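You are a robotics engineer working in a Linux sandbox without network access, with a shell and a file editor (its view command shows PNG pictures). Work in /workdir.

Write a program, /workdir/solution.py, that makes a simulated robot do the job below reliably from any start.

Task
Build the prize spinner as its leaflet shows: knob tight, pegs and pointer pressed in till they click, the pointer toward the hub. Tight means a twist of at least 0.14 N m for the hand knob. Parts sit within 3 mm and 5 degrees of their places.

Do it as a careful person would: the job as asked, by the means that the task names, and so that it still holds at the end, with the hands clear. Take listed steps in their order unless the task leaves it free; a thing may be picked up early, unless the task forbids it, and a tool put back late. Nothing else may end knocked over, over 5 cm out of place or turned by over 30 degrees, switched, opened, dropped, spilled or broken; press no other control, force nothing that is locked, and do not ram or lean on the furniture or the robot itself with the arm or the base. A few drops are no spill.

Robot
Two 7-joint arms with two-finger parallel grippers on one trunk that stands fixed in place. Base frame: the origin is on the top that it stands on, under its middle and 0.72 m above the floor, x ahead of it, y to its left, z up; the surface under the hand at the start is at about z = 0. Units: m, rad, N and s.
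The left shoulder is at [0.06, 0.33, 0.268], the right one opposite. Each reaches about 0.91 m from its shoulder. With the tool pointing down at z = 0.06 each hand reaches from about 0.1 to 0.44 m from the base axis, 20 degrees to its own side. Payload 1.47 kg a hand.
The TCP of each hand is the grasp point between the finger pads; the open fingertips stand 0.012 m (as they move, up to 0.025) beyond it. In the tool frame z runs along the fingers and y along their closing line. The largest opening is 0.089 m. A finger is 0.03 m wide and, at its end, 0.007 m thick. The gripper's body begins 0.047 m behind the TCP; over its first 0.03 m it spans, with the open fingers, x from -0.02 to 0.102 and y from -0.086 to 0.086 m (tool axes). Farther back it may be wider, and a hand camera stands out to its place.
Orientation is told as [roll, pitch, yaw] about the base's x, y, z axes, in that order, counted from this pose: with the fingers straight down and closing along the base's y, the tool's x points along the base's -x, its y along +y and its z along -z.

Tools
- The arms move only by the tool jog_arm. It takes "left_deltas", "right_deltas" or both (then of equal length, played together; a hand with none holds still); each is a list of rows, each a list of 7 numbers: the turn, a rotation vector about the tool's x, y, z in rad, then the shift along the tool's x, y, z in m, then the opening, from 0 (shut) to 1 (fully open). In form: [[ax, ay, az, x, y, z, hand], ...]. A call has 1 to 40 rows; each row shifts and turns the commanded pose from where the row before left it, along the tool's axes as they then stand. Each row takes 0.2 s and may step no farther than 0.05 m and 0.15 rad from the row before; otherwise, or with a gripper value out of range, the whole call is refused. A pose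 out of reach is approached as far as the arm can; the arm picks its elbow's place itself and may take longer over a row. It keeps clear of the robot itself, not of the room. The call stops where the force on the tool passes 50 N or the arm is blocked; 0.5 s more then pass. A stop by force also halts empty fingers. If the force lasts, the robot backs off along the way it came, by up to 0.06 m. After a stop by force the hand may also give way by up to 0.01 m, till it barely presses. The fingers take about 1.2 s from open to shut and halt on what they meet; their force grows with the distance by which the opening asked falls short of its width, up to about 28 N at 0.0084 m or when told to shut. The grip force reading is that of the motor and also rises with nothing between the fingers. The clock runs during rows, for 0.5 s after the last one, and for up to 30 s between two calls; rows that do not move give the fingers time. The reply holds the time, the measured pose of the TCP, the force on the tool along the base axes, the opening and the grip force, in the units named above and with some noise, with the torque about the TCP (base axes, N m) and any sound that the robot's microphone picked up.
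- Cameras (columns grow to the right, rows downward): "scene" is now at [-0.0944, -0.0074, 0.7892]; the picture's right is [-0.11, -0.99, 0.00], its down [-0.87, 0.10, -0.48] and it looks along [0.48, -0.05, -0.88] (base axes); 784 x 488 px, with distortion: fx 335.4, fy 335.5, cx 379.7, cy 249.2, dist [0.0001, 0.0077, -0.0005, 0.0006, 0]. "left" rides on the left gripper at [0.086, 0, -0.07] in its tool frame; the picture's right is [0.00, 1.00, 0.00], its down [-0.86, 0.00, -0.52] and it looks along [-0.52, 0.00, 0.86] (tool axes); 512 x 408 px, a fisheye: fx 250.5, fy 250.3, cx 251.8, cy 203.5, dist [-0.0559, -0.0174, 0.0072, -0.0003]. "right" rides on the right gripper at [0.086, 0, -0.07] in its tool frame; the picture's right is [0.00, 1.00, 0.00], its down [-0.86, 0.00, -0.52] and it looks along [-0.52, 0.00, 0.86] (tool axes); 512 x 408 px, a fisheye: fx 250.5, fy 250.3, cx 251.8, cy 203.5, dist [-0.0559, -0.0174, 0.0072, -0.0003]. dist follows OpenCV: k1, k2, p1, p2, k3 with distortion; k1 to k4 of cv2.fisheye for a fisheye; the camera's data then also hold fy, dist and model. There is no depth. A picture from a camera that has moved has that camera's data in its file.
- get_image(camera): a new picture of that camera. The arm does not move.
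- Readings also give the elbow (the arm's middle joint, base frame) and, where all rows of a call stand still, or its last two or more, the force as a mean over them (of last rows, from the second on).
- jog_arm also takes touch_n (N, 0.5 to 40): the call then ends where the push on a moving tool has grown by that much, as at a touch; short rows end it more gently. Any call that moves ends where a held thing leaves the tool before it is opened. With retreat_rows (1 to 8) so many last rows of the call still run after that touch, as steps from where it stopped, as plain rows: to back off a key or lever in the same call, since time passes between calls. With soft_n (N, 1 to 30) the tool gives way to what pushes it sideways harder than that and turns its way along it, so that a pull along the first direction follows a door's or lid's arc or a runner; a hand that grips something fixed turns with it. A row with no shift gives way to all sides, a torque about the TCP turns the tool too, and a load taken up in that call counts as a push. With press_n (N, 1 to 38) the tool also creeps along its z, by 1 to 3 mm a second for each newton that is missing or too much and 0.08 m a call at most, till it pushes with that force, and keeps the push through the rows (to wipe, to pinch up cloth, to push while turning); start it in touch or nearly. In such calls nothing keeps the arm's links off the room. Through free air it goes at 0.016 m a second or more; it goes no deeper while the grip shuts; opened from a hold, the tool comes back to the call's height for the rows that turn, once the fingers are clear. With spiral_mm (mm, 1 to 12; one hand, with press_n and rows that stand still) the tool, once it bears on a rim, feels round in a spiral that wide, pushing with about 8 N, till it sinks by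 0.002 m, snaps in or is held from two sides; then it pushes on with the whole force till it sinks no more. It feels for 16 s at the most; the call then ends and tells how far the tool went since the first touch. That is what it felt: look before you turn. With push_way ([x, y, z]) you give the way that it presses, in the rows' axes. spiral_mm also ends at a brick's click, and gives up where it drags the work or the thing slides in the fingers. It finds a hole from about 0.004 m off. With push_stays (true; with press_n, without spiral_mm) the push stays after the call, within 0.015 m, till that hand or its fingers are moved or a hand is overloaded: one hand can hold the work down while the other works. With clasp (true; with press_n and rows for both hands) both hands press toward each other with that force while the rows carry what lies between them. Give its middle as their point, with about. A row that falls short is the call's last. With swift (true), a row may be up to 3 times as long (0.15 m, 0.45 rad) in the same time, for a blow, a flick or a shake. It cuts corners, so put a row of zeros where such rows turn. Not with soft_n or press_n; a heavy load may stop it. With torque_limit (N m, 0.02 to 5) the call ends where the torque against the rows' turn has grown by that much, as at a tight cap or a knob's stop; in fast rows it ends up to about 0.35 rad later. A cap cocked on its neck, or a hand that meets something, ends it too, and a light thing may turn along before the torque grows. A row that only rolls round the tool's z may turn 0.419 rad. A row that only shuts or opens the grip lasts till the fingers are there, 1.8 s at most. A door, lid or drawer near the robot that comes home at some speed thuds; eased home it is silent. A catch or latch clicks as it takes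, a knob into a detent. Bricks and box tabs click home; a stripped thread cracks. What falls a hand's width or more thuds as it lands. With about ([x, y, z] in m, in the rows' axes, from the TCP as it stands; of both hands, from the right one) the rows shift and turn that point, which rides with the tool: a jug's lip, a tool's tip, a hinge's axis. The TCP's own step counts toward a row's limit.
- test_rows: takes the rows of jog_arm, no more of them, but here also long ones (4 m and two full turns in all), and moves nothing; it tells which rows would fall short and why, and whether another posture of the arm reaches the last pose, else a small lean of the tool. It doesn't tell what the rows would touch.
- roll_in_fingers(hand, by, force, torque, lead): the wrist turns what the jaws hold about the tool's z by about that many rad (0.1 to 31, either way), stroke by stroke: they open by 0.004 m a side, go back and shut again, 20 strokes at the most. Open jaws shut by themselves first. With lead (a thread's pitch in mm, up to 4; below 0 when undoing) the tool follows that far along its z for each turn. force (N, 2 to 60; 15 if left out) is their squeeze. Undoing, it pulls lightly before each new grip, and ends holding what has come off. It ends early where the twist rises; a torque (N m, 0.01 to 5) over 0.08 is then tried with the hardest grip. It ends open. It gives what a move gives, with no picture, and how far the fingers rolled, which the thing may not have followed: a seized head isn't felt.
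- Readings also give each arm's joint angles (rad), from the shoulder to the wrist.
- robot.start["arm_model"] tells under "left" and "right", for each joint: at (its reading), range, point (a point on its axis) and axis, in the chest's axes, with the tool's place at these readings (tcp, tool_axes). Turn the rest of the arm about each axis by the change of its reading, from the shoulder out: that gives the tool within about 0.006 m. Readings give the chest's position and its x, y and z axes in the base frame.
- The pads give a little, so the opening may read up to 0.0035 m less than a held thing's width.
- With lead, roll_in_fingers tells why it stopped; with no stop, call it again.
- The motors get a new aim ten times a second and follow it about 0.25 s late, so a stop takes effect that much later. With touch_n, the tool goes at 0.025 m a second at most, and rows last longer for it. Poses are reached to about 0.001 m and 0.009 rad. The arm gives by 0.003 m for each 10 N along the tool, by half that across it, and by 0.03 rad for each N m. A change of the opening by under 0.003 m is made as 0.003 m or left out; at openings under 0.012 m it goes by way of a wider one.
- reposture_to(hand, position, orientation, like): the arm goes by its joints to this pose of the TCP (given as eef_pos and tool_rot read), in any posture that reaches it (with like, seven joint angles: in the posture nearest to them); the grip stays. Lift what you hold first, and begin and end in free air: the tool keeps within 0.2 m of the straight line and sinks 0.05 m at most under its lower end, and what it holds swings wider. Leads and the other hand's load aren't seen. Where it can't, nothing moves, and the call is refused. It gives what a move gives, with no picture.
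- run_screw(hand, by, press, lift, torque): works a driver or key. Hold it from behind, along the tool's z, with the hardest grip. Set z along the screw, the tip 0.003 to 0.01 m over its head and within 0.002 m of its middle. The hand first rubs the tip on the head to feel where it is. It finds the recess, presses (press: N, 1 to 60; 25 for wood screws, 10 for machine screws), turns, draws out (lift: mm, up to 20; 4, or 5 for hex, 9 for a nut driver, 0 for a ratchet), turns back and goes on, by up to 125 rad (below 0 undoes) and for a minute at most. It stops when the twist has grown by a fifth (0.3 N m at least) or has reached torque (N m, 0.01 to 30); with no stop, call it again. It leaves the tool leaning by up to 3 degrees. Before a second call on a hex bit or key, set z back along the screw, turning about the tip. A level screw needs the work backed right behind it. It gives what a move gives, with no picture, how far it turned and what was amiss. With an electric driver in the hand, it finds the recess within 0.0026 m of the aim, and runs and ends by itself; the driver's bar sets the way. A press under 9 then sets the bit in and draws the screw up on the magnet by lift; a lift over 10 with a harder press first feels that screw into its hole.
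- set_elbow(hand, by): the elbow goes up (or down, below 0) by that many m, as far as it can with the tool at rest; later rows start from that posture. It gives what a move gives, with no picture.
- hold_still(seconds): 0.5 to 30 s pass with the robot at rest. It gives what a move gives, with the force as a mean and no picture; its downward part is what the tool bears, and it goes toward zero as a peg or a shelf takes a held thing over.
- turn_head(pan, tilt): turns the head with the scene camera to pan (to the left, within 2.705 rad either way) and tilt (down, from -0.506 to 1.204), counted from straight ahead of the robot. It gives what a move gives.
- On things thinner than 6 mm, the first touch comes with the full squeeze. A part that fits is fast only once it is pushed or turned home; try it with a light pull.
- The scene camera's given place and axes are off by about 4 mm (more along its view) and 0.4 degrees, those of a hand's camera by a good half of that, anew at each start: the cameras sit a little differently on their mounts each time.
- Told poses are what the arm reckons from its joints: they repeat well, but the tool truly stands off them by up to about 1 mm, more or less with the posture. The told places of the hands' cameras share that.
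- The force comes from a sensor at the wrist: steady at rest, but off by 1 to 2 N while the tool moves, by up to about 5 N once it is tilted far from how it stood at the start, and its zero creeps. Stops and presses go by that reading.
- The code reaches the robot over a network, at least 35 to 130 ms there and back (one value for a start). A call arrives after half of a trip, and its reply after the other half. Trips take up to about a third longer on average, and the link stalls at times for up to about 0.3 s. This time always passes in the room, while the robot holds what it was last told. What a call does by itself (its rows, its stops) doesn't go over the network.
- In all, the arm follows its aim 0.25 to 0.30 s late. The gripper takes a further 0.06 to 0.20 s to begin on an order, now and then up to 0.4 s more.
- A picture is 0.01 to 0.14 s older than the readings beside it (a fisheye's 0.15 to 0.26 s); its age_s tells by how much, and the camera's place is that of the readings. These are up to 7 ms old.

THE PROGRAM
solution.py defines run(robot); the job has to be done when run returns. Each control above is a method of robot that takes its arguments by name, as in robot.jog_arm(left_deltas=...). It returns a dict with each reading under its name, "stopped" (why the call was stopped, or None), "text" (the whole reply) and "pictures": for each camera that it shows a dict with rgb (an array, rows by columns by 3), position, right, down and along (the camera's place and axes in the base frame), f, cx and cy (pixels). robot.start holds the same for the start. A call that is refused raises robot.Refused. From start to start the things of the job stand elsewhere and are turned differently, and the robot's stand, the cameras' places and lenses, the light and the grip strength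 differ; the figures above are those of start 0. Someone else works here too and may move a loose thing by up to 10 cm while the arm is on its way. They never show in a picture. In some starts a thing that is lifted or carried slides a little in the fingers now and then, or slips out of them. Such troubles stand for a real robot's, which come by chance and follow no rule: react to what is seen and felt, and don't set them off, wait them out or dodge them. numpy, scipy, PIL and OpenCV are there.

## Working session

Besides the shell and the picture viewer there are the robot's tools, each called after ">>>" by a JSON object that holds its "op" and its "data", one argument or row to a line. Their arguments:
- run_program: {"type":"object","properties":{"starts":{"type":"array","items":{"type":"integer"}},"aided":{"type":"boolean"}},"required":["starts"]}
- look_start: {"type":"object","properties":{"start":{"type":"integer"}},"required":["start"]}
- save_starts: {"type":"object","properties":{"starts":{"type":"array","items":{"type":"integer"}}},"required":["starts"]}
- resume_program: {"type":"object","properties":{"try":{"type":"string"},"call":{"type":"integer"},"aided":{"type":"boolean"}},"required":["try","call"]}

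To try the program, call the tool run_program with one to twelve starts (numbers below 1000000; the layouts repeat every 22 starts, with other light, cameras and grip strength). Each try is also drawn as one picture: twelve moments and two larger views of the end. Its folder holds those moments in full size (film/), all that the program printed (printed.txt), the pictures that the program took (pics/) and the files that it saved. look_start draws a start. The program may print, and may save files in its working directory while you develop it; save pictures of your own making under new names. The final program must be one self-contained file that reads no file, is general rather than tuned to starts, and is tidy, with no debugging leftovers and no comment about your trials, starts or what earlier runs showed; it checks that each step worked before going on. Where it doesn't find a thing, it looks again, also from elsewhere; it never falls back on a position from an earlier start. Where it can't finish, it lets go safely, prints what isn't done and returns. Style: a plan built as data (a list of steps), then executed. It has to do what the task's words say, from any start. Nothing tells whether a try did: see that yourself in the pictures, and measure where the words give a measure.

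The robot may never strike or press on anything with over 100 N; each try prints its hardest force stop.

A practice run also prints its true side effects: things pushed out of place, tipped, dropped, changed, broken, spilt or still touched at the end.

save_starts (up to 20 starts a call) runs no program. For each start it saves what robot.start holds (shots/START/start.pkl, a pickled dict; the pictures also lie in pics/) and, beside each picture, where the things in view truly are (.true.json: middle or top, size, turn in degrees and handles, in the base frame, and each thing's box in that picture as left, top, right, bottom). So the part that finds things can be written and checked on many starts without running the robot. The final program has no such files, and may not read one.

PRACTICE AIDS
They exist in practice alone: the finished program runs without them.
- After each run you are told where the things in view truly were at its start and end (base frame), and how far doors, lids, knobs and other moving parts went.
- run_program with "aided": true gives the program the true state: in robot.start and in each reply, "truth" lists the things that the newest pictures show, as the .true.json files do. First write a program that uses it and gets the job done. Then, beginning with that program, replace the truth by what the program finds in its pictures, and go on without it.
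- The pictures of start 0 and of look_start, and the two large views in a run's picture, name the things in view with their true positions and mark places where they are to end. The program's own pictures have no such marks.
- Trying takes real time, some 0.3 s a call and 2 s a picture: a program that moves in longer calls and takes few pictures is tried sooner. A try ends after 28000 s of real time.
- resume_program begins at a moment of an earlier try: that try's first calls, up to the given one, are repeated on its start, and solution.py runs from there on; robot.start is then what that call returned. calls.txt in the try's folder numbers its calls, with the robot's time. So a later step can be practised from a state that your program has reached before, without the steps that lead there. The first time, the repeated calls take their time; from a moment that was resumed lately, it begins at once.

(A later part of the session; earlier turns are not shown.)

```bash
cd /workdir && cat src/c_kit.py
```

```text
# ------------------------------------------------------------------- the kit

# Heights that things stand at.  RACK is the bottom of the rack's holes.
TABLE, BOARD, RACK, RAILS, RACK_TOP, DECK = 0.0, 0.012, 0.014, 0.020, 0.022, 0.036
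FLOORS = (BOARD, RACK_TOP, TABLE)

SLIDE = [5 * MM, 5 * MM, 0, 0, 0, 0]
SLIDE_AND_TURN = [5 * MM, 5 * MM, 0, 0, 0, 0.1]
ON_BOARD = [5 * MM, 5 * MM, 1 * MM, 0.003, 0.003, 0.1]
FREE = [10 * MM] * 3 + [0.05] * 3
ANYHOW = [8 * MM] * 3 + [0.15] * 3
SNUG = [0.7 * MM] * 3 + [0.05] * 3


@dataclass(eq=False)
class Part:
    """A piece of the kit.  Its origin lies on its axis, at its lower end."""
    name: str
    shape: Shape
    face: Prism             # the solid whose top face is searched for
    swatches: tuple         # (points, colour range) pairs that tell it from other things
    rests: tuple            # heights at which it may stand, the usual one first
    clarity: float          # the least support for a sighting
    height: float
    width: float = 0.0      # between the pads
    grip_height: float = 0.0    # of the fingertips over its lower end
    bored: bool = False
    turns: tuple = (0.0,)   # the turns that are searched
    cell: float = 1 * MM        # the step of the search
    tilts: tuple = ()       # those that are searched, if it has toppled

    @property
    def eye(self):
        """The middle of the face that is searched for."""
        return UP * self.face.top[0, 2]

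    @property
    def middle(self):
        return UP * self.height / 2

    @property
    def small(self):
        return self.cell <= MM

    @property
    def round(self):
        return len(self.turns) == 1 and self.small

    @property
    def fallen(self):
        return bool(self.tilts)

    @property
    def flat(self):
        return self.height < self.width / 2

    def resting(self, point, axes):
        """Its pose with these axes on the floor at point, which the place for the fingers lies over."""
        return Pose(point - level(axes[:, 2]) * self.grip_height - UP * (self.shape.rims @ axes[2]).min(), axes)

    def attitudes(self, ways, tilts):
        """Its axes when it is tilted these ways by these angles, and rolled about itself."""
        return [turn(UP * way) @ turn(Y * tilt) @ turn(UP * roll)
                for tilt in tilts for way in (ways if 0 < tilt < 3 else ways[:1]) for roll in self.turns[::4]]


def swatch(corners, z, brightness, red, blue):
    """A colour relative to the board: ranges of brightness, log red/green and log blue/green."""
    return trace(corners, z, 100)[:, :3], np.array([brightness, red, blue])


def ring(name, radius, height, grip_height, rests, *colour):
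    body = Prism(circle(radius), 0, height)
    shape = Shape([body], [trace(circle(4.1, 12), height)])
    face = swatch(circle(0.7 * radius, 12), height, *colour)
    return Part(name, shape, body, (face,), rests, 0.65, height * MM, 2 * radius * MM, grip_height * MM, bored=True)


SECTOR = math.pi / 4
HOLES = np.array([0.080 * heading((k + 0.5) * SECTOR) + 0.009 * UP for k in range(8)])
SOCKET = np.array([0.113, 0.0, 0.0])


def make_wheel():
    disc, hub = Prism(circle(95, 72), 0, 9, 8), Prism(circle(17.8), 9, 26.6)
    marks = [trace(circle(4.25, 12), 26.6)]
    for hole in HOLES[:, :2] / MM:
        marks.append(trace(circle(3.5, 10, hole), 9))
        marks += [trace(np.outer(span, unit(hole)), 9, 4, False) for span in ((42, 74), (86, 92))]
    teal, red = ((0.4, 1.2), (-1.5, -0.45), (0.1, 0.7)), ((0.35, 1.2), (0.35, 1.3), (-0.1, 0.6))
    spots = np.array([heading(a)[:2] * r for a in (-0.25, 0.25, math.pi - 0.25, math.pi + 0.25) for r in (62, 88)])
    swatches = tuple((np.c_[points, np.full(len(points), 9)] * MM, np.array(colour))
                     for points, colour in ((spots, teal), (spots[:, ::-1], red)))
    return Part("wheel", Shape([hub], marks, [disc]), disc, swatches, (BOARD,), 0.65, 0.0266, 0.035, 0.012, cell=2.5 * MM)


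def make_plinth():
    slab = Prism(rectangle(-90, 140, -90, 90), -22, 0, 8)
    shape = Shape([slab, Prism(circle(3.85, 12), 0, 54.8)], [trace(rectangle(107.7, 118.3, -5.3, 5.3), 0, 1.5)])
    wood = swatch(circle(70, 12, (25, 0)), 0, (0.25, 0.8), (-0.15, 0.3), (0.05, 0.45))
    return Part("plinth", shape, slab, (wood,), (DECK,), 0.62, 0.062, turns=np.radians(np.arange(-88, 90, 2)), cell=2.5 * MM)


def make_pointer():
    corners = np.array([[-24.6, 0], [-4.2, -10.9], [11.8, -7.9], [11.8, 7.9], [-4.2, 10.9]])
    head = Prism(corners, 52.5, 64, 2)
    shape = Shape([head, Prism(rectangle(-7.8, 7.8, -7.8, 7.8), 12.5, 52.5), Prism(rectangle(-5, 5, -5, 5), 0, 12.5, 2)])
    red = swatch(0.5 * corners, 64, (0.25, 1.1), (0.45, 1.8), (0, 0.6))
    return Part("pointer", shape, head, (red,), (RACK, *FLOORS), 0.6, 0.064, 0.022, 0.0465, turns=np.radians(np.arange(-180, 180, 10)))


def make_peg():
    body = Prism(circle(5.8), 8, 27.4, 1.5, domed=True)
    wood = swatch(circle(2.5, 6), 28.5, (0.12, 0.95), (-0.2, 0.5), (-0.3, 0.45))
    return Part("peg", Shape([body, Prism(circle(3.1, 16), 0, 8, 1.5)]), body, (wood,), (RACK, *FLOORS), 0.88, 0.0274, 0.0116, 0.013, cell=0.7 * MM)


def make_knob():
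    body = Prism(circle(15.2), 10.6, 20.5)
    grey = [swatch(circle(r, 12), 20.5, (0.1, 0.75), (-0.35, 0.05), (0.15, 0.55)) for r in (2, 10)]
    return Part("knob", Shape([body], plain=[Prism(circle(8.5), 0, 10.6)]), body, tuple(grey), FLOORS, 0.6, 0.0205, 0.031, 0.009)


def toppled(part, shape, waist, core, colour, tilts):
    """The part as it looks when it has fallen over.

    It is gripped at the height waist along its axis; core are points within it that show its colour from any side.
    """
    return replace(part, name="toppled " + part.name, shape=shape, swatches=((core, np.array(colour)),),
                   rests=(BOARD,), clarity=0.5, grip_height=waist * MM, bored=False, tilts=tuple(np.radians(tilts)))


def toppled_ring(part, *colour):
    height = part.height / MM
    shape = Shape(part.shape.solids, [trace(circle(4.1, 12), z) for z in (0, height)])
    core = np.concatenate([trace(circle(0.35 * part.width / MM, 8), share * height)[:, :3] for share in (0.15, 0.85)])
    return toppled(part, shape, height / 2, core, colour, (30, 60, 90))


PLINTH, WHEEL, POINTER, PEG, KNOB = make_plinth(), make_wheel(), make_pointer(), make_peg(), make_knob()
COLLAR = ring("collar", 14.9, 14, 5, FLOORS, (1.0, 2.4), (-0.35, 0), (0.15, 0.55))
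BEARING = ring("bearing", 11.6, 9, 2, FLOORS, (0.55, 2.2), (-0.35, 0), (0.15, 0.55))
WASHER = ring("washer", 12.7, 4, -0.3, (RAILS, BOARD, TABLE), (0.25, 1.7), (-0.35, 0.35), (-1.5, 0.1))
TOPPLED = {
    COLLAR: toppled_ring(COLLAR, (0.6, 2.4), (-0.35, 0.05), (0.1, 0.55)),
    BEARING: toppled_ring(BEARING, (0.3, 2.2), (-0.35, 0.05), (0.1, 0.55)),
    WASHER: toppled_ring(WASHER, (0.1, 1.7), (-0.2, 0.45), (-2.5, -0.2)),
    KNOB: toppled(KNOB, Shape([Prism(circle(15.2), 10.6, 21), Prism(circle(8.5), 0, 10.6)], [trace(circle(3, 12), 0)]),
                  15, trace(circle(13, 12), 16)[:, :3], ((0.03, 0.75), (-0.35, 0.15), (0.05, 0.65)), (55, 90, 180)),
    PEG: toppled(PEG, Shape([Prism(circle(5.8, 16), 8, 29.8, 1.5), Prism(circle(3.1, 12), 0, 8, 1.5)]),
                 19, np.outer(range(12, 28, 2), UP * MM), ((0.08, 0.55), (-0.1, 0.5), (-0.1, 0.45)), (90, 180)),
    POINTER: toppled(POINTER, POINTER.shape, 52.5, np.outer(range(5, 62, 6), UP * MM),
                     ((0.15, 1.2), (0.45, 2.2), (-0.1, 0.7)), (68, 88)),
}
WHEEL_OUTLINE = Shape(WHEEL.shape.solids)
RACK_HOLES = np.array([[x, -195 - 58 * row, 0] for x in (-121, -61) for row in range(4)]) * MM
RACK_SHAPE = Shape([Prism(circle(40), -20, 6.5)])
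FURNITURE = Shape([Prism(rectangle(*sides), -40, top, 1000) for *sides, top in (     # about the middle of the board
    (-500, 500, -700, 700, -12),    # table
    (-160, 160, -400, 400, 0),      # board
    (-139, -39, -390, -176, 10),    # peg rack
    (10, 50, -230, -190, 14),       # pointer's stand
    (10, 40, -379, -357, 8))])      # washer's rails


# ------------------------------------------------------------------- finding

def colours(view, points):
    """Brightness, log red/green and log blue/green at the points, relative to the board."""
    rgb = (view.sample(view.project(points)[None])[0].clip(0) + 2) / view.board_colour
    return np.c_[rgb.mean(1), np.log(rgb[:, [0, 2]] / rgb[:, [1]])]


def within(seen, limits):
    return ((seen >= limits[:, 0]) & (seen <= limits[:, 1])).all(1)


def has_colours(view, part, pose, blinds=()):
    for points, limits in part.swatches:
        points = pose.place(points)
        points = points[view.shows(points, blinds)]
        if len(points) < 2:
            return False
        seen = colours(view, points)
        if np.mean(within(seen, limits)) < (0.4 if part.fallen else 0.7):
            return False
    if part.bored:
        bore = colours(view, pose.place(trace(circle(1.5, 4), part.face.top[0, 2] / MM)[:, :3]))
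        return bore[:, 0].min() < 0.55 * np.percentile(seen[:, 0], 20) or np.median(bore[:, 2]) > seen[:, 2].max() + 0.3
    return True


def plan_grid(middle, cell, half):
    offsets = np.arange(-half, half + 1) * cell
    return middle + np.dstack([*np.meshgrid(offsets, offsets), np.zeros([len(offsets)] * 2)])


def outline_places(view, outlines, cell, middle, reach, count):
    """Where, on middle's level and within reach of it, the picture's edges best follow one of the outlines.

    Gives pairs of an outline's number and a place.
    """
    margin = math.ceil(max(abs(outline[:, :2]).max() for outline in outlines) / cell) + 1
    grid = plan_grid(middle, cell, math.ceil(reach / cell) + margin)
    plan = cv2.GaussianBlur(view.sample(view.project(grid)), (0, 0), 0.8)
    slope = cv2.Sobel(plan, cv2.CV_32F, 1, 0, scale=1 / 8) + 1j * cv2.Sobel(plan, cv2.CV_32F, 0, 1, scale=1 / 8)
    floor = (2 + 0.02 * plan.mean(2)) ** 2
    grain = view.frames(grid) * (slope ** 2).sum(2) / ((abs(slope) ** 2).sum(2) + floor)
    grain = np.dstack([grain.real, grain.imag]).astype(np.float32)
    scores = []
    for outline in outlines:
        across = -(outline[:, 3] + 1j * outline[:, 4]) ** 2
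        stencil = np.zeros((2 * margin + 1, 2 * margin + 1, 2), np.float32)
        columns, rows = (np.round(outline[:, :2] / cell).astype(int) + margin).T
        np.add.at(stencil, (rows, columns), np.c_[across.real, across.imag] / len(outline))
        scores.append(cv2.matchTemplate(grain, stencil, cv2.TM_CCORR))
    best, which = np.max(scores, axis=0), np.argmax(scores, axis=0)
    rows, columns = np.nonzero((best == cv2.dilate(best, np.ones((7, 7)))) & (best > 0.15))
    return [(which[rows[i], columns[i]], grid[rows[i] + margin, columns[i] + margin])
            for i in np.argsort(-best[rows, columns])[:count]]


def standing_guesses(view, part, middle, reach):
    """Poses on the floor around middle at which the part's top face seems to show."""
    turns = [Pose(-part.eye).spun(angle) for angle in part.turns]
    outlines = [pose.place_edges(part.face.top) for pose in turns]
    return [turns[number].shifted(place) for number, place in
            outline_places(view, outlines, part.cell, middle + part.eye, reach, 80 if part.small else 4)]


def cast_outline(shape, pose, eye):
    """The shape's edges as they show from eye against the level z = 0."""
    edges = pose.place_edges(shape.edges(pose.inverse().place(eye)))
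    here, onward = (eye + (points - eye) * eye[2] / (eye[2] - points[:, 2:])
                    for points in (edges[:, :3], edges[:, :3] + 0.1 * MM * edges[:, 3:]))
    return np.c_[here, unit(onward - here)]


def toppled_guesses(view, part, middle, reach, possible):
    """Poses on the floor around middle at which the toppled part's outline seems to show, where its colour does."""
    spots = plan_grid(middle, 3 * MM, math.ceil(reach / (3 * MM))).reshape(-1, 3)
    spots = spots[view.shows(spots + UP * 8 * MM)]
    spots = spots[within(colours(view, spots + UP * 8 * MM), part.swatches[0][1])] if len(spots) else spots
    poses = [part.resting(np.zeros(3), axes) for axes in part.attitudes(np.radians(np.arange(0, 360, 15)), part.tilts)]
    poses = [pose.shifted(-level(pose.place(part.middle))) for pose in poses]
    tiles = np.round((spots - middle) / 0.06)
    for tile in np.unique(tiles, axis=0):
        patch = spots[(tiles == tile).all(1)]
        if len(patch) >= 4 and any(map(possible, patch)):
            centre = (patch.min(0) + patch.max(0)) / 2
            outlines = [cast_outline(part.shape, pose, view.camera.at - centre) for pose in poses]
            span = np.ptp(patch, axis=0).max() / 2 + 0.015
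            for number, place in outline_places(view, outlines, part.cell, centre, span, 8):
                if possible(place):
                    yield poses[number].shifted(place)


def is_racked(part, pose):
    """Whether the part stands in a hole of its rack."""
    return part.rests[0] == RACK and abs(pose.at[2] - RACK) < MM


def settle_wheel(view, guess, spread, blinds=()):
    """Fits the wheel in the turn, nearest to that of guess, at which its colours come right."""
    best = clearest(fit([view], WHEEL.shape, guess.nudged(np.r_[0, 0, 0, UP * angle]), spread, 5, blinds)
                    for angle in np.radians([0, -15, 15, -7, 7, 22]))
    for sectors in (0, 1, -1, 2):
        pose = best.pose.nudged(np.r_[0, 0, 0, UP * sectors * SECTOR])
        if has_colours(view, WHEEL, pose, blinds):
            return Sighting(pose, best.support, best.count)
    return Sighting(guess, 0.0, 0)


def leaning_guesses(view, middle, reach, possible):
    """Poses around middle at which the wheel's rim seems to show if it leans on something, where its red does."""
    attitudes = WHEEL.attitudes(np.radians(np.arange(0, 360, 20)), np.radians([8, 14, 21, 28, 35]))
    poses = [WHEEL.resting(np.zeros(3), axes) for axes in attitudes]
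    face = np.concatenate([trace(circle(radius, 40), 35, 100)[:, :3] for radius in (40, 60, 80)])
    for tile in filter(possible, plan_grid(middle, 0.04, int(reach / 0.04)).reshape(-1, 3)):
        if np.mean(view.frames(tile + face) & within(colours(view, tile + face), WHEEL.swatches[1][1])) > 0.12:
            outlines = [cast_outline(WHEEL_OUTLINE, pose, view.camera.at - tile) for pose in poses]
            for number, place in outline_places(view, outlines, WHEEL.cell, tile, 0.03, 1):
                yield poses[number].shifted(place)


def sight_wheel(view, middle, reach, blinds, possible):
    """Sightings of the wheel on the floor around middle: lying flat or, if that is unclear, leaning on something."""
    found = [settle_wheel(view, pose, ON_BOARD, blinds) for pose in standing_guesses(view, WHEEL, middle, reach)]
    if not any(sighting.support > 0.8 for sighting in found):
        rims = [fit([view], WHEEL_OUTLINE, pose, ANYHOW, 12, blinds) for pose in leaning_guesses(view, middle, reach, possible)]
        found += [settle_wheel(view, rim.pose, FREE, blinds) for rim in rims if rim.support > 0.6]
    return found


def stands_out(view, part, pose):
    """How clearly the part's colour differs from that of its surroundings, taken evenly over all its sides."""
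    eye = pose.inverse().place(view.camera.at)
    edges = part.shape.edges(eye)
    aside = 2.5 * MM * unit(np.cross(edges[:, 3:], edges[:, :3] - eye))
    around, aside = np.r_[edges[:, :3] + aside, edges[:, :3] - aside], np.r_[aside, -aside] @ pose.axes.T
    outside = ~part.shape.hides(around + 0.05 * unit(around - eye), eye, 1.5 * MM)
    around, aside = pose.place(around[outside]), aside[outside]
    seen, body = colours(view, around), np.median(colours(view, pose.place(part.swatches[0][0])), axis=0)
    contrast = abs(np.log(seen[:, 0] / body[0])) + 2 * abs(seen[:, 1:] - body[1:]).sum(1)
    contrast = np.minimum(1, contrast / max(0.25, 0.5 * np.median(contrast))) * (0.5 + 0.5 * view.shows(around))
    sides = np.round(np.arctan2(aside[:, 1], aside[:, 0]) / SECTOR) % 8
    return np.mean([contrast[sides == side].mean() for side in np.unique(sides)])


def grounded(views, part, pose, solids):
    """The nearest pose at which the part rests on one of the solids: in the line of sight of one view, else plumb."""
    way = unit(pose.place(part.middle) - views[0].camera.at) if len(views) == 1 else -UP
    steps = np.arange(-50, 51, 2) * MM
    points = pose.place(part.shape.rims) + steps[:, None, None] * way
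    sunk = np.any([shape.holds(place.inverse().place(points), -2 * MM).any(1) for shape, place in solids], axis=0)
    return pose.shifted(way * min(steps[:-1][sunk[1:] & ~sunk[:-1]] - MM, key=abs, default=0.0))


def settle_toppled(views, part, guess, solids):
    """Fits a toppled part that lies on or against the solids."""
    pose = fit(views, part.shape, guess, ANYHOW, 5, solids).pose
    sighting = fit(views, part.shape, grounded(views, part, pose, solids), SNUG, 2, solids)
    sighting.support *= np.mean([stands_out(view, part, sighting.pose) for view in views]) ** 2
    return sighting


def measure_toppled(views, part, poses, solids):
    """The pose of a toppled part that agrees with two views, given its pose in each; None if there is none."""
    middle = crossing(views, [pose.place(part.middle) for pose in poses])
    ways = [bearing(side * pose.axes[:, 2]) for pose in poses for side in (1, -1)]
    tilts = (0.0, *part.tilts) if part.height < part.width else part.tilts
    best = clearest(settle_toppled(views, part, Pose(middle - axes @ part.middle, axes), solids)
                    for axes in part.attitudes(ways, tilts))
    print("   measured", best.pose.place(part.middle) / MM, "tilt %.0f way %.0f sup %.2f" % (math.degrees(best.pose.tilt), math.degrees(bearing(best.pose.axes[:, 2])), best.support))  #dbg
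    if best.support < 0.6:
        return None
    if not part.round:
        return best.pose
    axes, = part.attitudes([bearing(best.pose.axes[:, 2])], [min(tilts, key=lambda tilt: abs(tilt - best.pose.tilt))])
    return Pose(best.pose.place(part.middle) - axes @ part.middle, axes)


def find(view, part, middle, reach, blinds, rests, possible=np.any):
    """The poses of all such parts that rest within reach of middle, the clearest first."""
    clarity = part.clarity - (0.05 if part.fallen else 0.15) * (reach < 0.03)
    spread = SLIDE if part.round else SLIDE_AND_TURN if part.small else ON_BOARD

    def merit(sighting):
        return sighting.support + 0.12 * (abs(sighting.pose.at[2] - part.rests[0]) < MM and not part.fallen)

    def apart(*sightings):
        return view.between(*(sighting.pose.place(part.middle if part.fallen else part.eye) for sighting in sightings)) > 0.05

    found = []
    for floor in (level(middle) + UP * rest for rest in rests):
        if part.fallen:
            guesses = [grounded([view], part, pose, blinds) for pose in toppled_guesses(view, part, floor, reach, possible)]
            found += [settle_toppled([view], part, pose, blinds) for pose in guesses if has_colours(view, part, pose, blinds)]
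        elif part is WHEEL:
            found += sight_wheel(view, floor, reach, blinds, possible)
        else:
            for pose in standing_guesses(view, part, floor, reach):
                if possible(pose.at) and has_colours(view, part, pose, blinds):
                    rack = [(RACK_SHAPE, pose)] if is_racked(part, pose) else []
                    found += [fit([view], part.shape, pose, spread, pixels, [*blinds, *rack]) for pixels in (3, 5)]
    distinct = []
    for sighting in sorted(found, key=merit, reverse=True):
        if (sighting.support > clarity and sighting.count >= 15 and has_colours(view, part, sighting.pose, blinds)
                and all(apart(sighting, other) for other in distinct)):
            distinct.append(sighting)
    if distinct: print("    found", part.name, [(*np.round(s.pose.at / MM, 1).tolist(), round(float(s.support), 2), *[round(math.degrees(s.pose.tilt))] * (part.fallen or part is WHEEL)) for s in distinct])  #dbg
    return [sighting.pose for sighting in distinct]
```

```bash
cd /workdir && cat src/d_hands.py src/f_plan.py
```

```text
# --------------------------------------------------------------------- hands

FULL_WIDTH = 0.0888
FINGER_WIDTH = 0.03
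FINGERTIP = 0.0247      # how far the fingertips stand beyond the TCP
CLEAR_HEIGHT = 0.135    # all that stands on the board is lower than this
LOOSE_HEIGHT = 0.09     # and all loose parts are lower than this
SIDEWAYS_GIVE = 0.3     # a loaded arm yields outward by this share of what it yields upward


@dataclass
class Load:
    part: Part
    hold: Pose          # the part in the tool's axes
    home: Pose          # where the part stood


class Hand:
    """One arm.  It keeps track of the pose that was commanded, as rows build on that."""

    def __init__(self, robot, side):
        self.robot, self.side = robot, side
        self.sign = 1 if side == "left" else -1
        self.shoulder = np.array([0.06, 0.33 * self.sign, 0.268])
        self.mount = np.zeros(6)
        self.camera_places = []     # the tool in the camera's axes, as told with each picture
        self.middles = []           # where the camera saw the middle between the fingers
        self.load = None
        self.lost_at = None         # where its load slipped out
        self.clicked = False
        self.read(robot.start)
        self.tare()
        self.opening = self.width
        self.aim = self.tool

    def read(self, reply):
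        side = self.side
        rotation = Rotation.from_euler("xyz", reply[side + "_tool_rot"]).as_matrix()
        self.tool = Pose(np.array(reply[side + "_eef_pos"]), rotation @ TOOL_DOWN)
        self.force = np.array(reply[side + "_ft_force"])
        self.torque = np.array(reply[side + "_wrist_torque"])
        self.width = reply[side + "_width"]
        self.squeeze = reply[side + "_grip_force"]
        self.joints = reply[side + "_joint angles"]
        self.stopped = reply["stopped"]
        self.clicked |= any(line.startswith("heard:") and ("snap" in line or "click" in line)
                            for line in reply["text"].splitlines())

    def tare(self):
        """From now on pressure, drag and clicked tell what is new."""
        self.idle, self.clicked = self.force, False

    @property
    def pressure(self):
        """How hard the hand pushes down."""
        return self.force[2] - self.idle[2]

    @property
    def drag(self):
        """How hard it is pushed sideways."""
        return np.linalg.norm(level(self.force - self.idle))

    @property
    def carried(self):
        """Where the held part is."""
        return self.tool @ self.load.hold

    def holding_at(self, pose):
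        """The tool's pose that puts the held part at pose."""
        return pose @ self.load.hold.inverse()

    def shown_load(self, view):
        """The held part, if any, as something in the view's way."""
        return [(self.load.part.shape, view.tool @ self.load.hold)] if self.load else []

    def outward(self, point):
        return bearing(point - self.shoulder)

    def twist(self, pose, near=math.pi):
        """How far the wrist is wound at this pose; it reaches from about 0.3 to 5.9."""
        return near + wrap(tool_yaw(pose) - self.outward(pose.at) - near)

    def path(self, goal, step):
        """Poses on a straight line to goal, turning the way that the wrist can go."""
        start = self.aim
        twist_from = self.twist(start, math.pi + self.sign * self.joints[6])
        small = np.linalg.norm(turn_vector(start.axes.T @ goal.axes)) < 0.2
        twist_to = self.twist(goal, twist_from if small else math.pi)
        lean_from, lean_to = (turn_vector(swing(-UP, pose.axes[:, 2])) for pose in (start, goal))
        count = max(1, math.ceil(np.linalg.norm(goal.at - start.at) / step))
        while True:
            poses = []
            for share in np.linspace(0, 1, count + 1):
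                at = start.at + share * (goal.at - start.at)
                yaw = self.outward(at) + twist_from + share * (twist_to - twist_from)
                poses.append(Pose(at, turn(lean_from + share * (lean_to - lean_from)) @ downward(yaw)))
            if all(np.linalg.norm(turn_vector(a.axes.T @ b.axes)) < 0.145 for a, b in zip(poses, poses[1:])):
                return poses[1:]
            count += 1

    def jog(self, poses, **options):
        """Runs through the poses, one a row."""
        rows, before = [], self.aim
        for pose in poses:
            step = before.inverse() @ pose
            rows.append([*map(float, np.r_[turn_vector(step.axes), step.at]), min(1.0, self.opening / FULL_WIDTH)])
            before = pose
        for first in range(0, len(rows), 40):
            self.read(self.robot.jog_arm(**{self.side + "_deltas": rows[first:first + 40]}, **options))
            if self.stopped:
                break
        self.aim = self.tool if self.stopped or "press_n" in options else poses[-1]
        if self.load and self.opening == 0 and self.width < self.load.part.width / 2:
            part, self.load, self.lost_at = self.load.part, None, self.tool.at
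            raise Trouble(f"the {part.name} slipped out of the fingers")

    def move(self, goal, step=0.04):
        """Goes to goal through free air and makes sure that it got there."""
        for _ in range(3):
            self.jog(self.path(goal, step))
            if self.stopped:
                raise Trouble(f"the {self.side} arm was stopped: {self.stopped}")
            error = self.tool.at - goal.at
            error_turn = turn_vector(self.tool.axes @ goal.axes.T)
            if np.linalg.norm(error) < 1.8 * MM and np.linalg.norm(error_turn) < 0.015:
                self.aim = Pose(goal.at + 0.25 * error, turn(0.25 * error_turn) @ goal.axes)
                return
            print("   resync", self.side, error / MM, error_turn)  #dbg
            self.aim = self.tool
            if np.linalg.norm(error) > 5 * MM:
                self.ease()
                break
        raise Trouble(f"the {self.side} hand cannot reach {np.round(goal.at, 3)}")

    def feel_to(self, goal, newtons):
        """Goes slowly toward goal; tells whether it got there without meeting that force."""
        self.jog(self.path(goal, 0.004), touch_n=newtons)
        return not self.stopped

    def rise(self):
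        """Goes straight up until the fingers and their load clear everything."""
        lowest = min(self.aim.at[2] - FINGERTIP, self.carried.at[2] if self.load else math.inf)
        if lowest < CLEAR_HEIGHT - 0.005:
            self.move(self.aim.shifted(UP * (CLEAR_HEIGHT - lowest)), 0.025)

    def is_over(self, goal):
        turned = np.linalg.norm(turn_vector(self.aim.axes.T @ goal.axes))
        return turned < 0.3 and np.linalg.norm(level(goal.at - self.aim.at)) < 0.012

    def travel(self, goal, opening=None):
        """Goes up, across and down to goal."""
        across = not self.is_over(goal)
        if across:
            self.rise()
        self.opening = self.opening if opening is None else opening
        height = CLEAR_HEIGHT + max(FINGERTIP, self.tool.at[2] - self.carried.at[2] if self.load else 0)
        if across and goal.at[2] < height - 0.005:
            self.move(Pose(level(goal.at) + UP * height, goal.axes))
        self.move(goal, 0.03)

    def alight(self, goal, opening):
        """Travels to goal, feeling its way down where loose parts may stand; tells whether it met nothing."""
        height = max(goal.at[2], LOOSE_HEIGHT + FINGERTIP)
        if self.aim.at[2] > height or not self.is_over(goal):
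            self.travel(Pose(level(goal.at) + UP * height, goal.axes), opening)
        self.opening = opening
        if not self.feel_to(goal, 6):
            self.ease(0.01)
            return False
        self.move(goal)
        return True

    def tap_in(self, mouth, depth):
        """Finds the close fit that the held part enters at mouth by light taps around it; tells whether it is in."""
        self.move(self.holding_at(mouth.shifted(UP * 2 * MM)), 0.01)
        self.tare()
        middle = self.aim.shifted(0.5 * level(mouth.at - self.carried.at))
        sink, taps, lift = 3 * MM, 0, []
        while taps < 60:
            spot = middle.shifted(sunflower(taps) - UP * sink)
            self.jog([spot.shifted(UP * height * MM) for height in lift] + [spot])
            print("     tap", taps, np.round((self.carried.at - mouth.at) / MM, 1), round(self.pressure, 1))  #dbg
            if mouth.at[2] - self.carried.at[2] >= depth:
                return True
            if self.pressure > 1.5:
                sink, taps, lift = sink - MM * (self.pressure > 5), taps + 1, [4, 4, 2]
            else:
                sink, lift = sink + 1.2 * MM, []
        self.ease(5 * MM)
        return False

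    def push(self, anchor, line, step):
        """Presses down step by step, keeping the tool's point anchor on the plumb line through line.

        Yields that point's height after each step.
        """
        stiff = 0.0
        while True:
            before = self.tool.place(anchor)
            astray = level(line - before)
            astray[abs(astray) < 0.5 * MM] = 0
            give = SIDEWAYS_GIVE * stiff * step * heading(self.outward(line))
            self.jog([self.aim.shifted(0.6 * astray - give - UP * step)])
            if self.stopped:
                raise Trouble(f"the {self.side} arm was stopped: {self.stopped}")
            height = self.tool.place(anchor)[2]
            stiff = np.clip(1 - (before[2] - height) / step, 0, 1) * (self.pressure > 1.5)
            print("     push z %.2f F %.1f side %s f %s" % (height / MM, self.pressure, np.round((self.tool.place(anchor) - line)[:2] / MM, 2), self.force[:2]))  #dbg
            yield height

    def wring(self):
        """Twists the held part to and fro about its upright axis, which eases a tight fit."""
        axis = Pose(self.carried.at)
        arm = axis.inverse() @ self.aim
        self.jog([axis.spun(angle) @ arm for angle in (0.08, 0.14, 0.04, -0.08, -0.14, -0.04, 0)])
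        print("     push z %.2f F %.1f side [0 0] f [0 0]" % (self.carried.at[2] / MM, self.pressure))  #dbg

    def tug(self, height):
        """Lifts the held part by up to height, but stops if it is held fast; tells whether it is."""
        self.ease()
        start = self.aim
        for share in np.linspace(0, 1, round(height / (1.4 * MM)) + 1)[1:]:
            self.jog([start.shifted(UP * height * share)])
            print("     tug %.1f %.1f" % ((self.tool.at[2] - start.at[2]) / MM, self.pressure))  #dbg
            if self.pressure < -2:
                self.jog(self.path(start, 3 * MM))
                return True
        return False

    def ease(self, up=0.0):
        """Takes the load off the arm by asking for the pose that it has."""
        self.jog([self.tool.shifted(UP * up * share) for share in ((0.2, 0.5, 1) if up else (0,))])

    def grip(self, opening):
        self.opening = opening
        self.jog([self.aim])

    def release(self, margin=0.012):
        part, self.load = self.load.part, None
        self.grip(max(part.width, self.width) + margin)

    def roll(self, **options):
        self.read(self.robot.roll_in_fingers(hand=self.side, **options))
        self.aim, self.opening = self.tool, self.width

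    def look(self):
        """A picture at rest.  The camera's pose is told more finely than the tool's, so the view goes by that."""
        time.sleep(0.45)
        picture = self.robot.get_image(camera=self.side)["pictures"][self.side]
        camera = told_pose(picture)
        self.camera_places.append(camera.inverse() @ self.tool)
        tool = Pose(np.mean([place.at for place in self.camera_places], axis=0),
                    Rotation.from_matrix([place.axes for place in self.camera_places]).mean().as_matrix())
        view = View(picture, camera @ tool, self.mount)
        middle = finger_middle(view, self.width) if self.load else None
        if middle is not None:
            self.middles.append(middle)
        view.blinds.append((finger_shape(self.width), view.tool))
        return view


# ------------------------------------------------------------------ the plan

@dataclass
class Step:
    name: str
    side: str
    skill: object
    details: tuple = ()
    attempts: int = 8


PLAN = [
    Step("set up the left camera", "left", Workshop.prepare_left),
    Step("find the plinth", "left", Workshop.find_plinth),
    Step("put the collar on the axle", "left", Workshop.thread, (COLLAR,)),
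    Step("put the bearing on the axle", "left", Workshop.thread, (BEARING,)),
    Step("put the wheel on the axle", "left", Workshop.thread, (WHEEL,)),
    Step("set up the right camera", "right", Workshop.prepare_right),
    Step("put the washer on the axle", "right", Workshop.thread, (WASHER,)),
    Step("screw the knob tight", "right", Workshop.screw_on, (KNOB,)),
    *[step for number in range(1, len(HOLES) + 1) for step in (
        Step(f"press in peg {number}", "right", Workshop.fit_peg, (PEG, number)),
        Step(f"turn the wheel on after peg {number}", "right", Workshop.turn_wheel))],
    Step("check the pegs", "right", Workshop.check_pegs),
    Step("press in the pointer", "right", Workshop.fit_pointer, (POINTER,)),
    Step("have the spinner back in its place", "right", Workshop.slide_back),
    Step("look the spinner over", "right", Workshop.inspect),
    Step("clear the hand away", "right", Workshop.park),
]


def attempt(name, skill, shop, hand, *details):
    """Runs a skill; tells whether it worked."""
    try:
        skill(shop, hand, *details)
    except (Trouble, hand.robot.Refused) as trouble:
        print(f"{name}: {trouble}")
        return False
    return True


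def carry_out(step, shop):
    hand = shop.hands[step.side]
    for number in range(step.attempts):
        if attempt(step.name, step.skill, shop, hand, *step.details):
            return True
        if number % 3 == 2:
            attempt("put back for a new grip", Workshop.put_back, shop, hand)
        attempt("look again", Workshop.recover, shop, hand)
    attempt("let go", Workshop.put_back, shop, hand)
    return False


def run(robot):
    robot = Spy(robot)  #dbg
    shop = Workshop(robot)
    first = load_state(shop)  #dbg
    for number, step in enumerate(PLAN):
        if number < first: continue  #dbg
        dump_state(shop, number, robot)  #dbg
        if number >= STOP: return  #dbg
        print("== %s (call %d, look %d, t %.0f)" % (step.name, robot.calls, robot.n, robot.last["t"]))  #dbg
        if not carry_out(step, shop):
            print("Not done: " + "; ".join(left.name for left in PLAN[number:]))
            return
    print("The spinner is built.")
```

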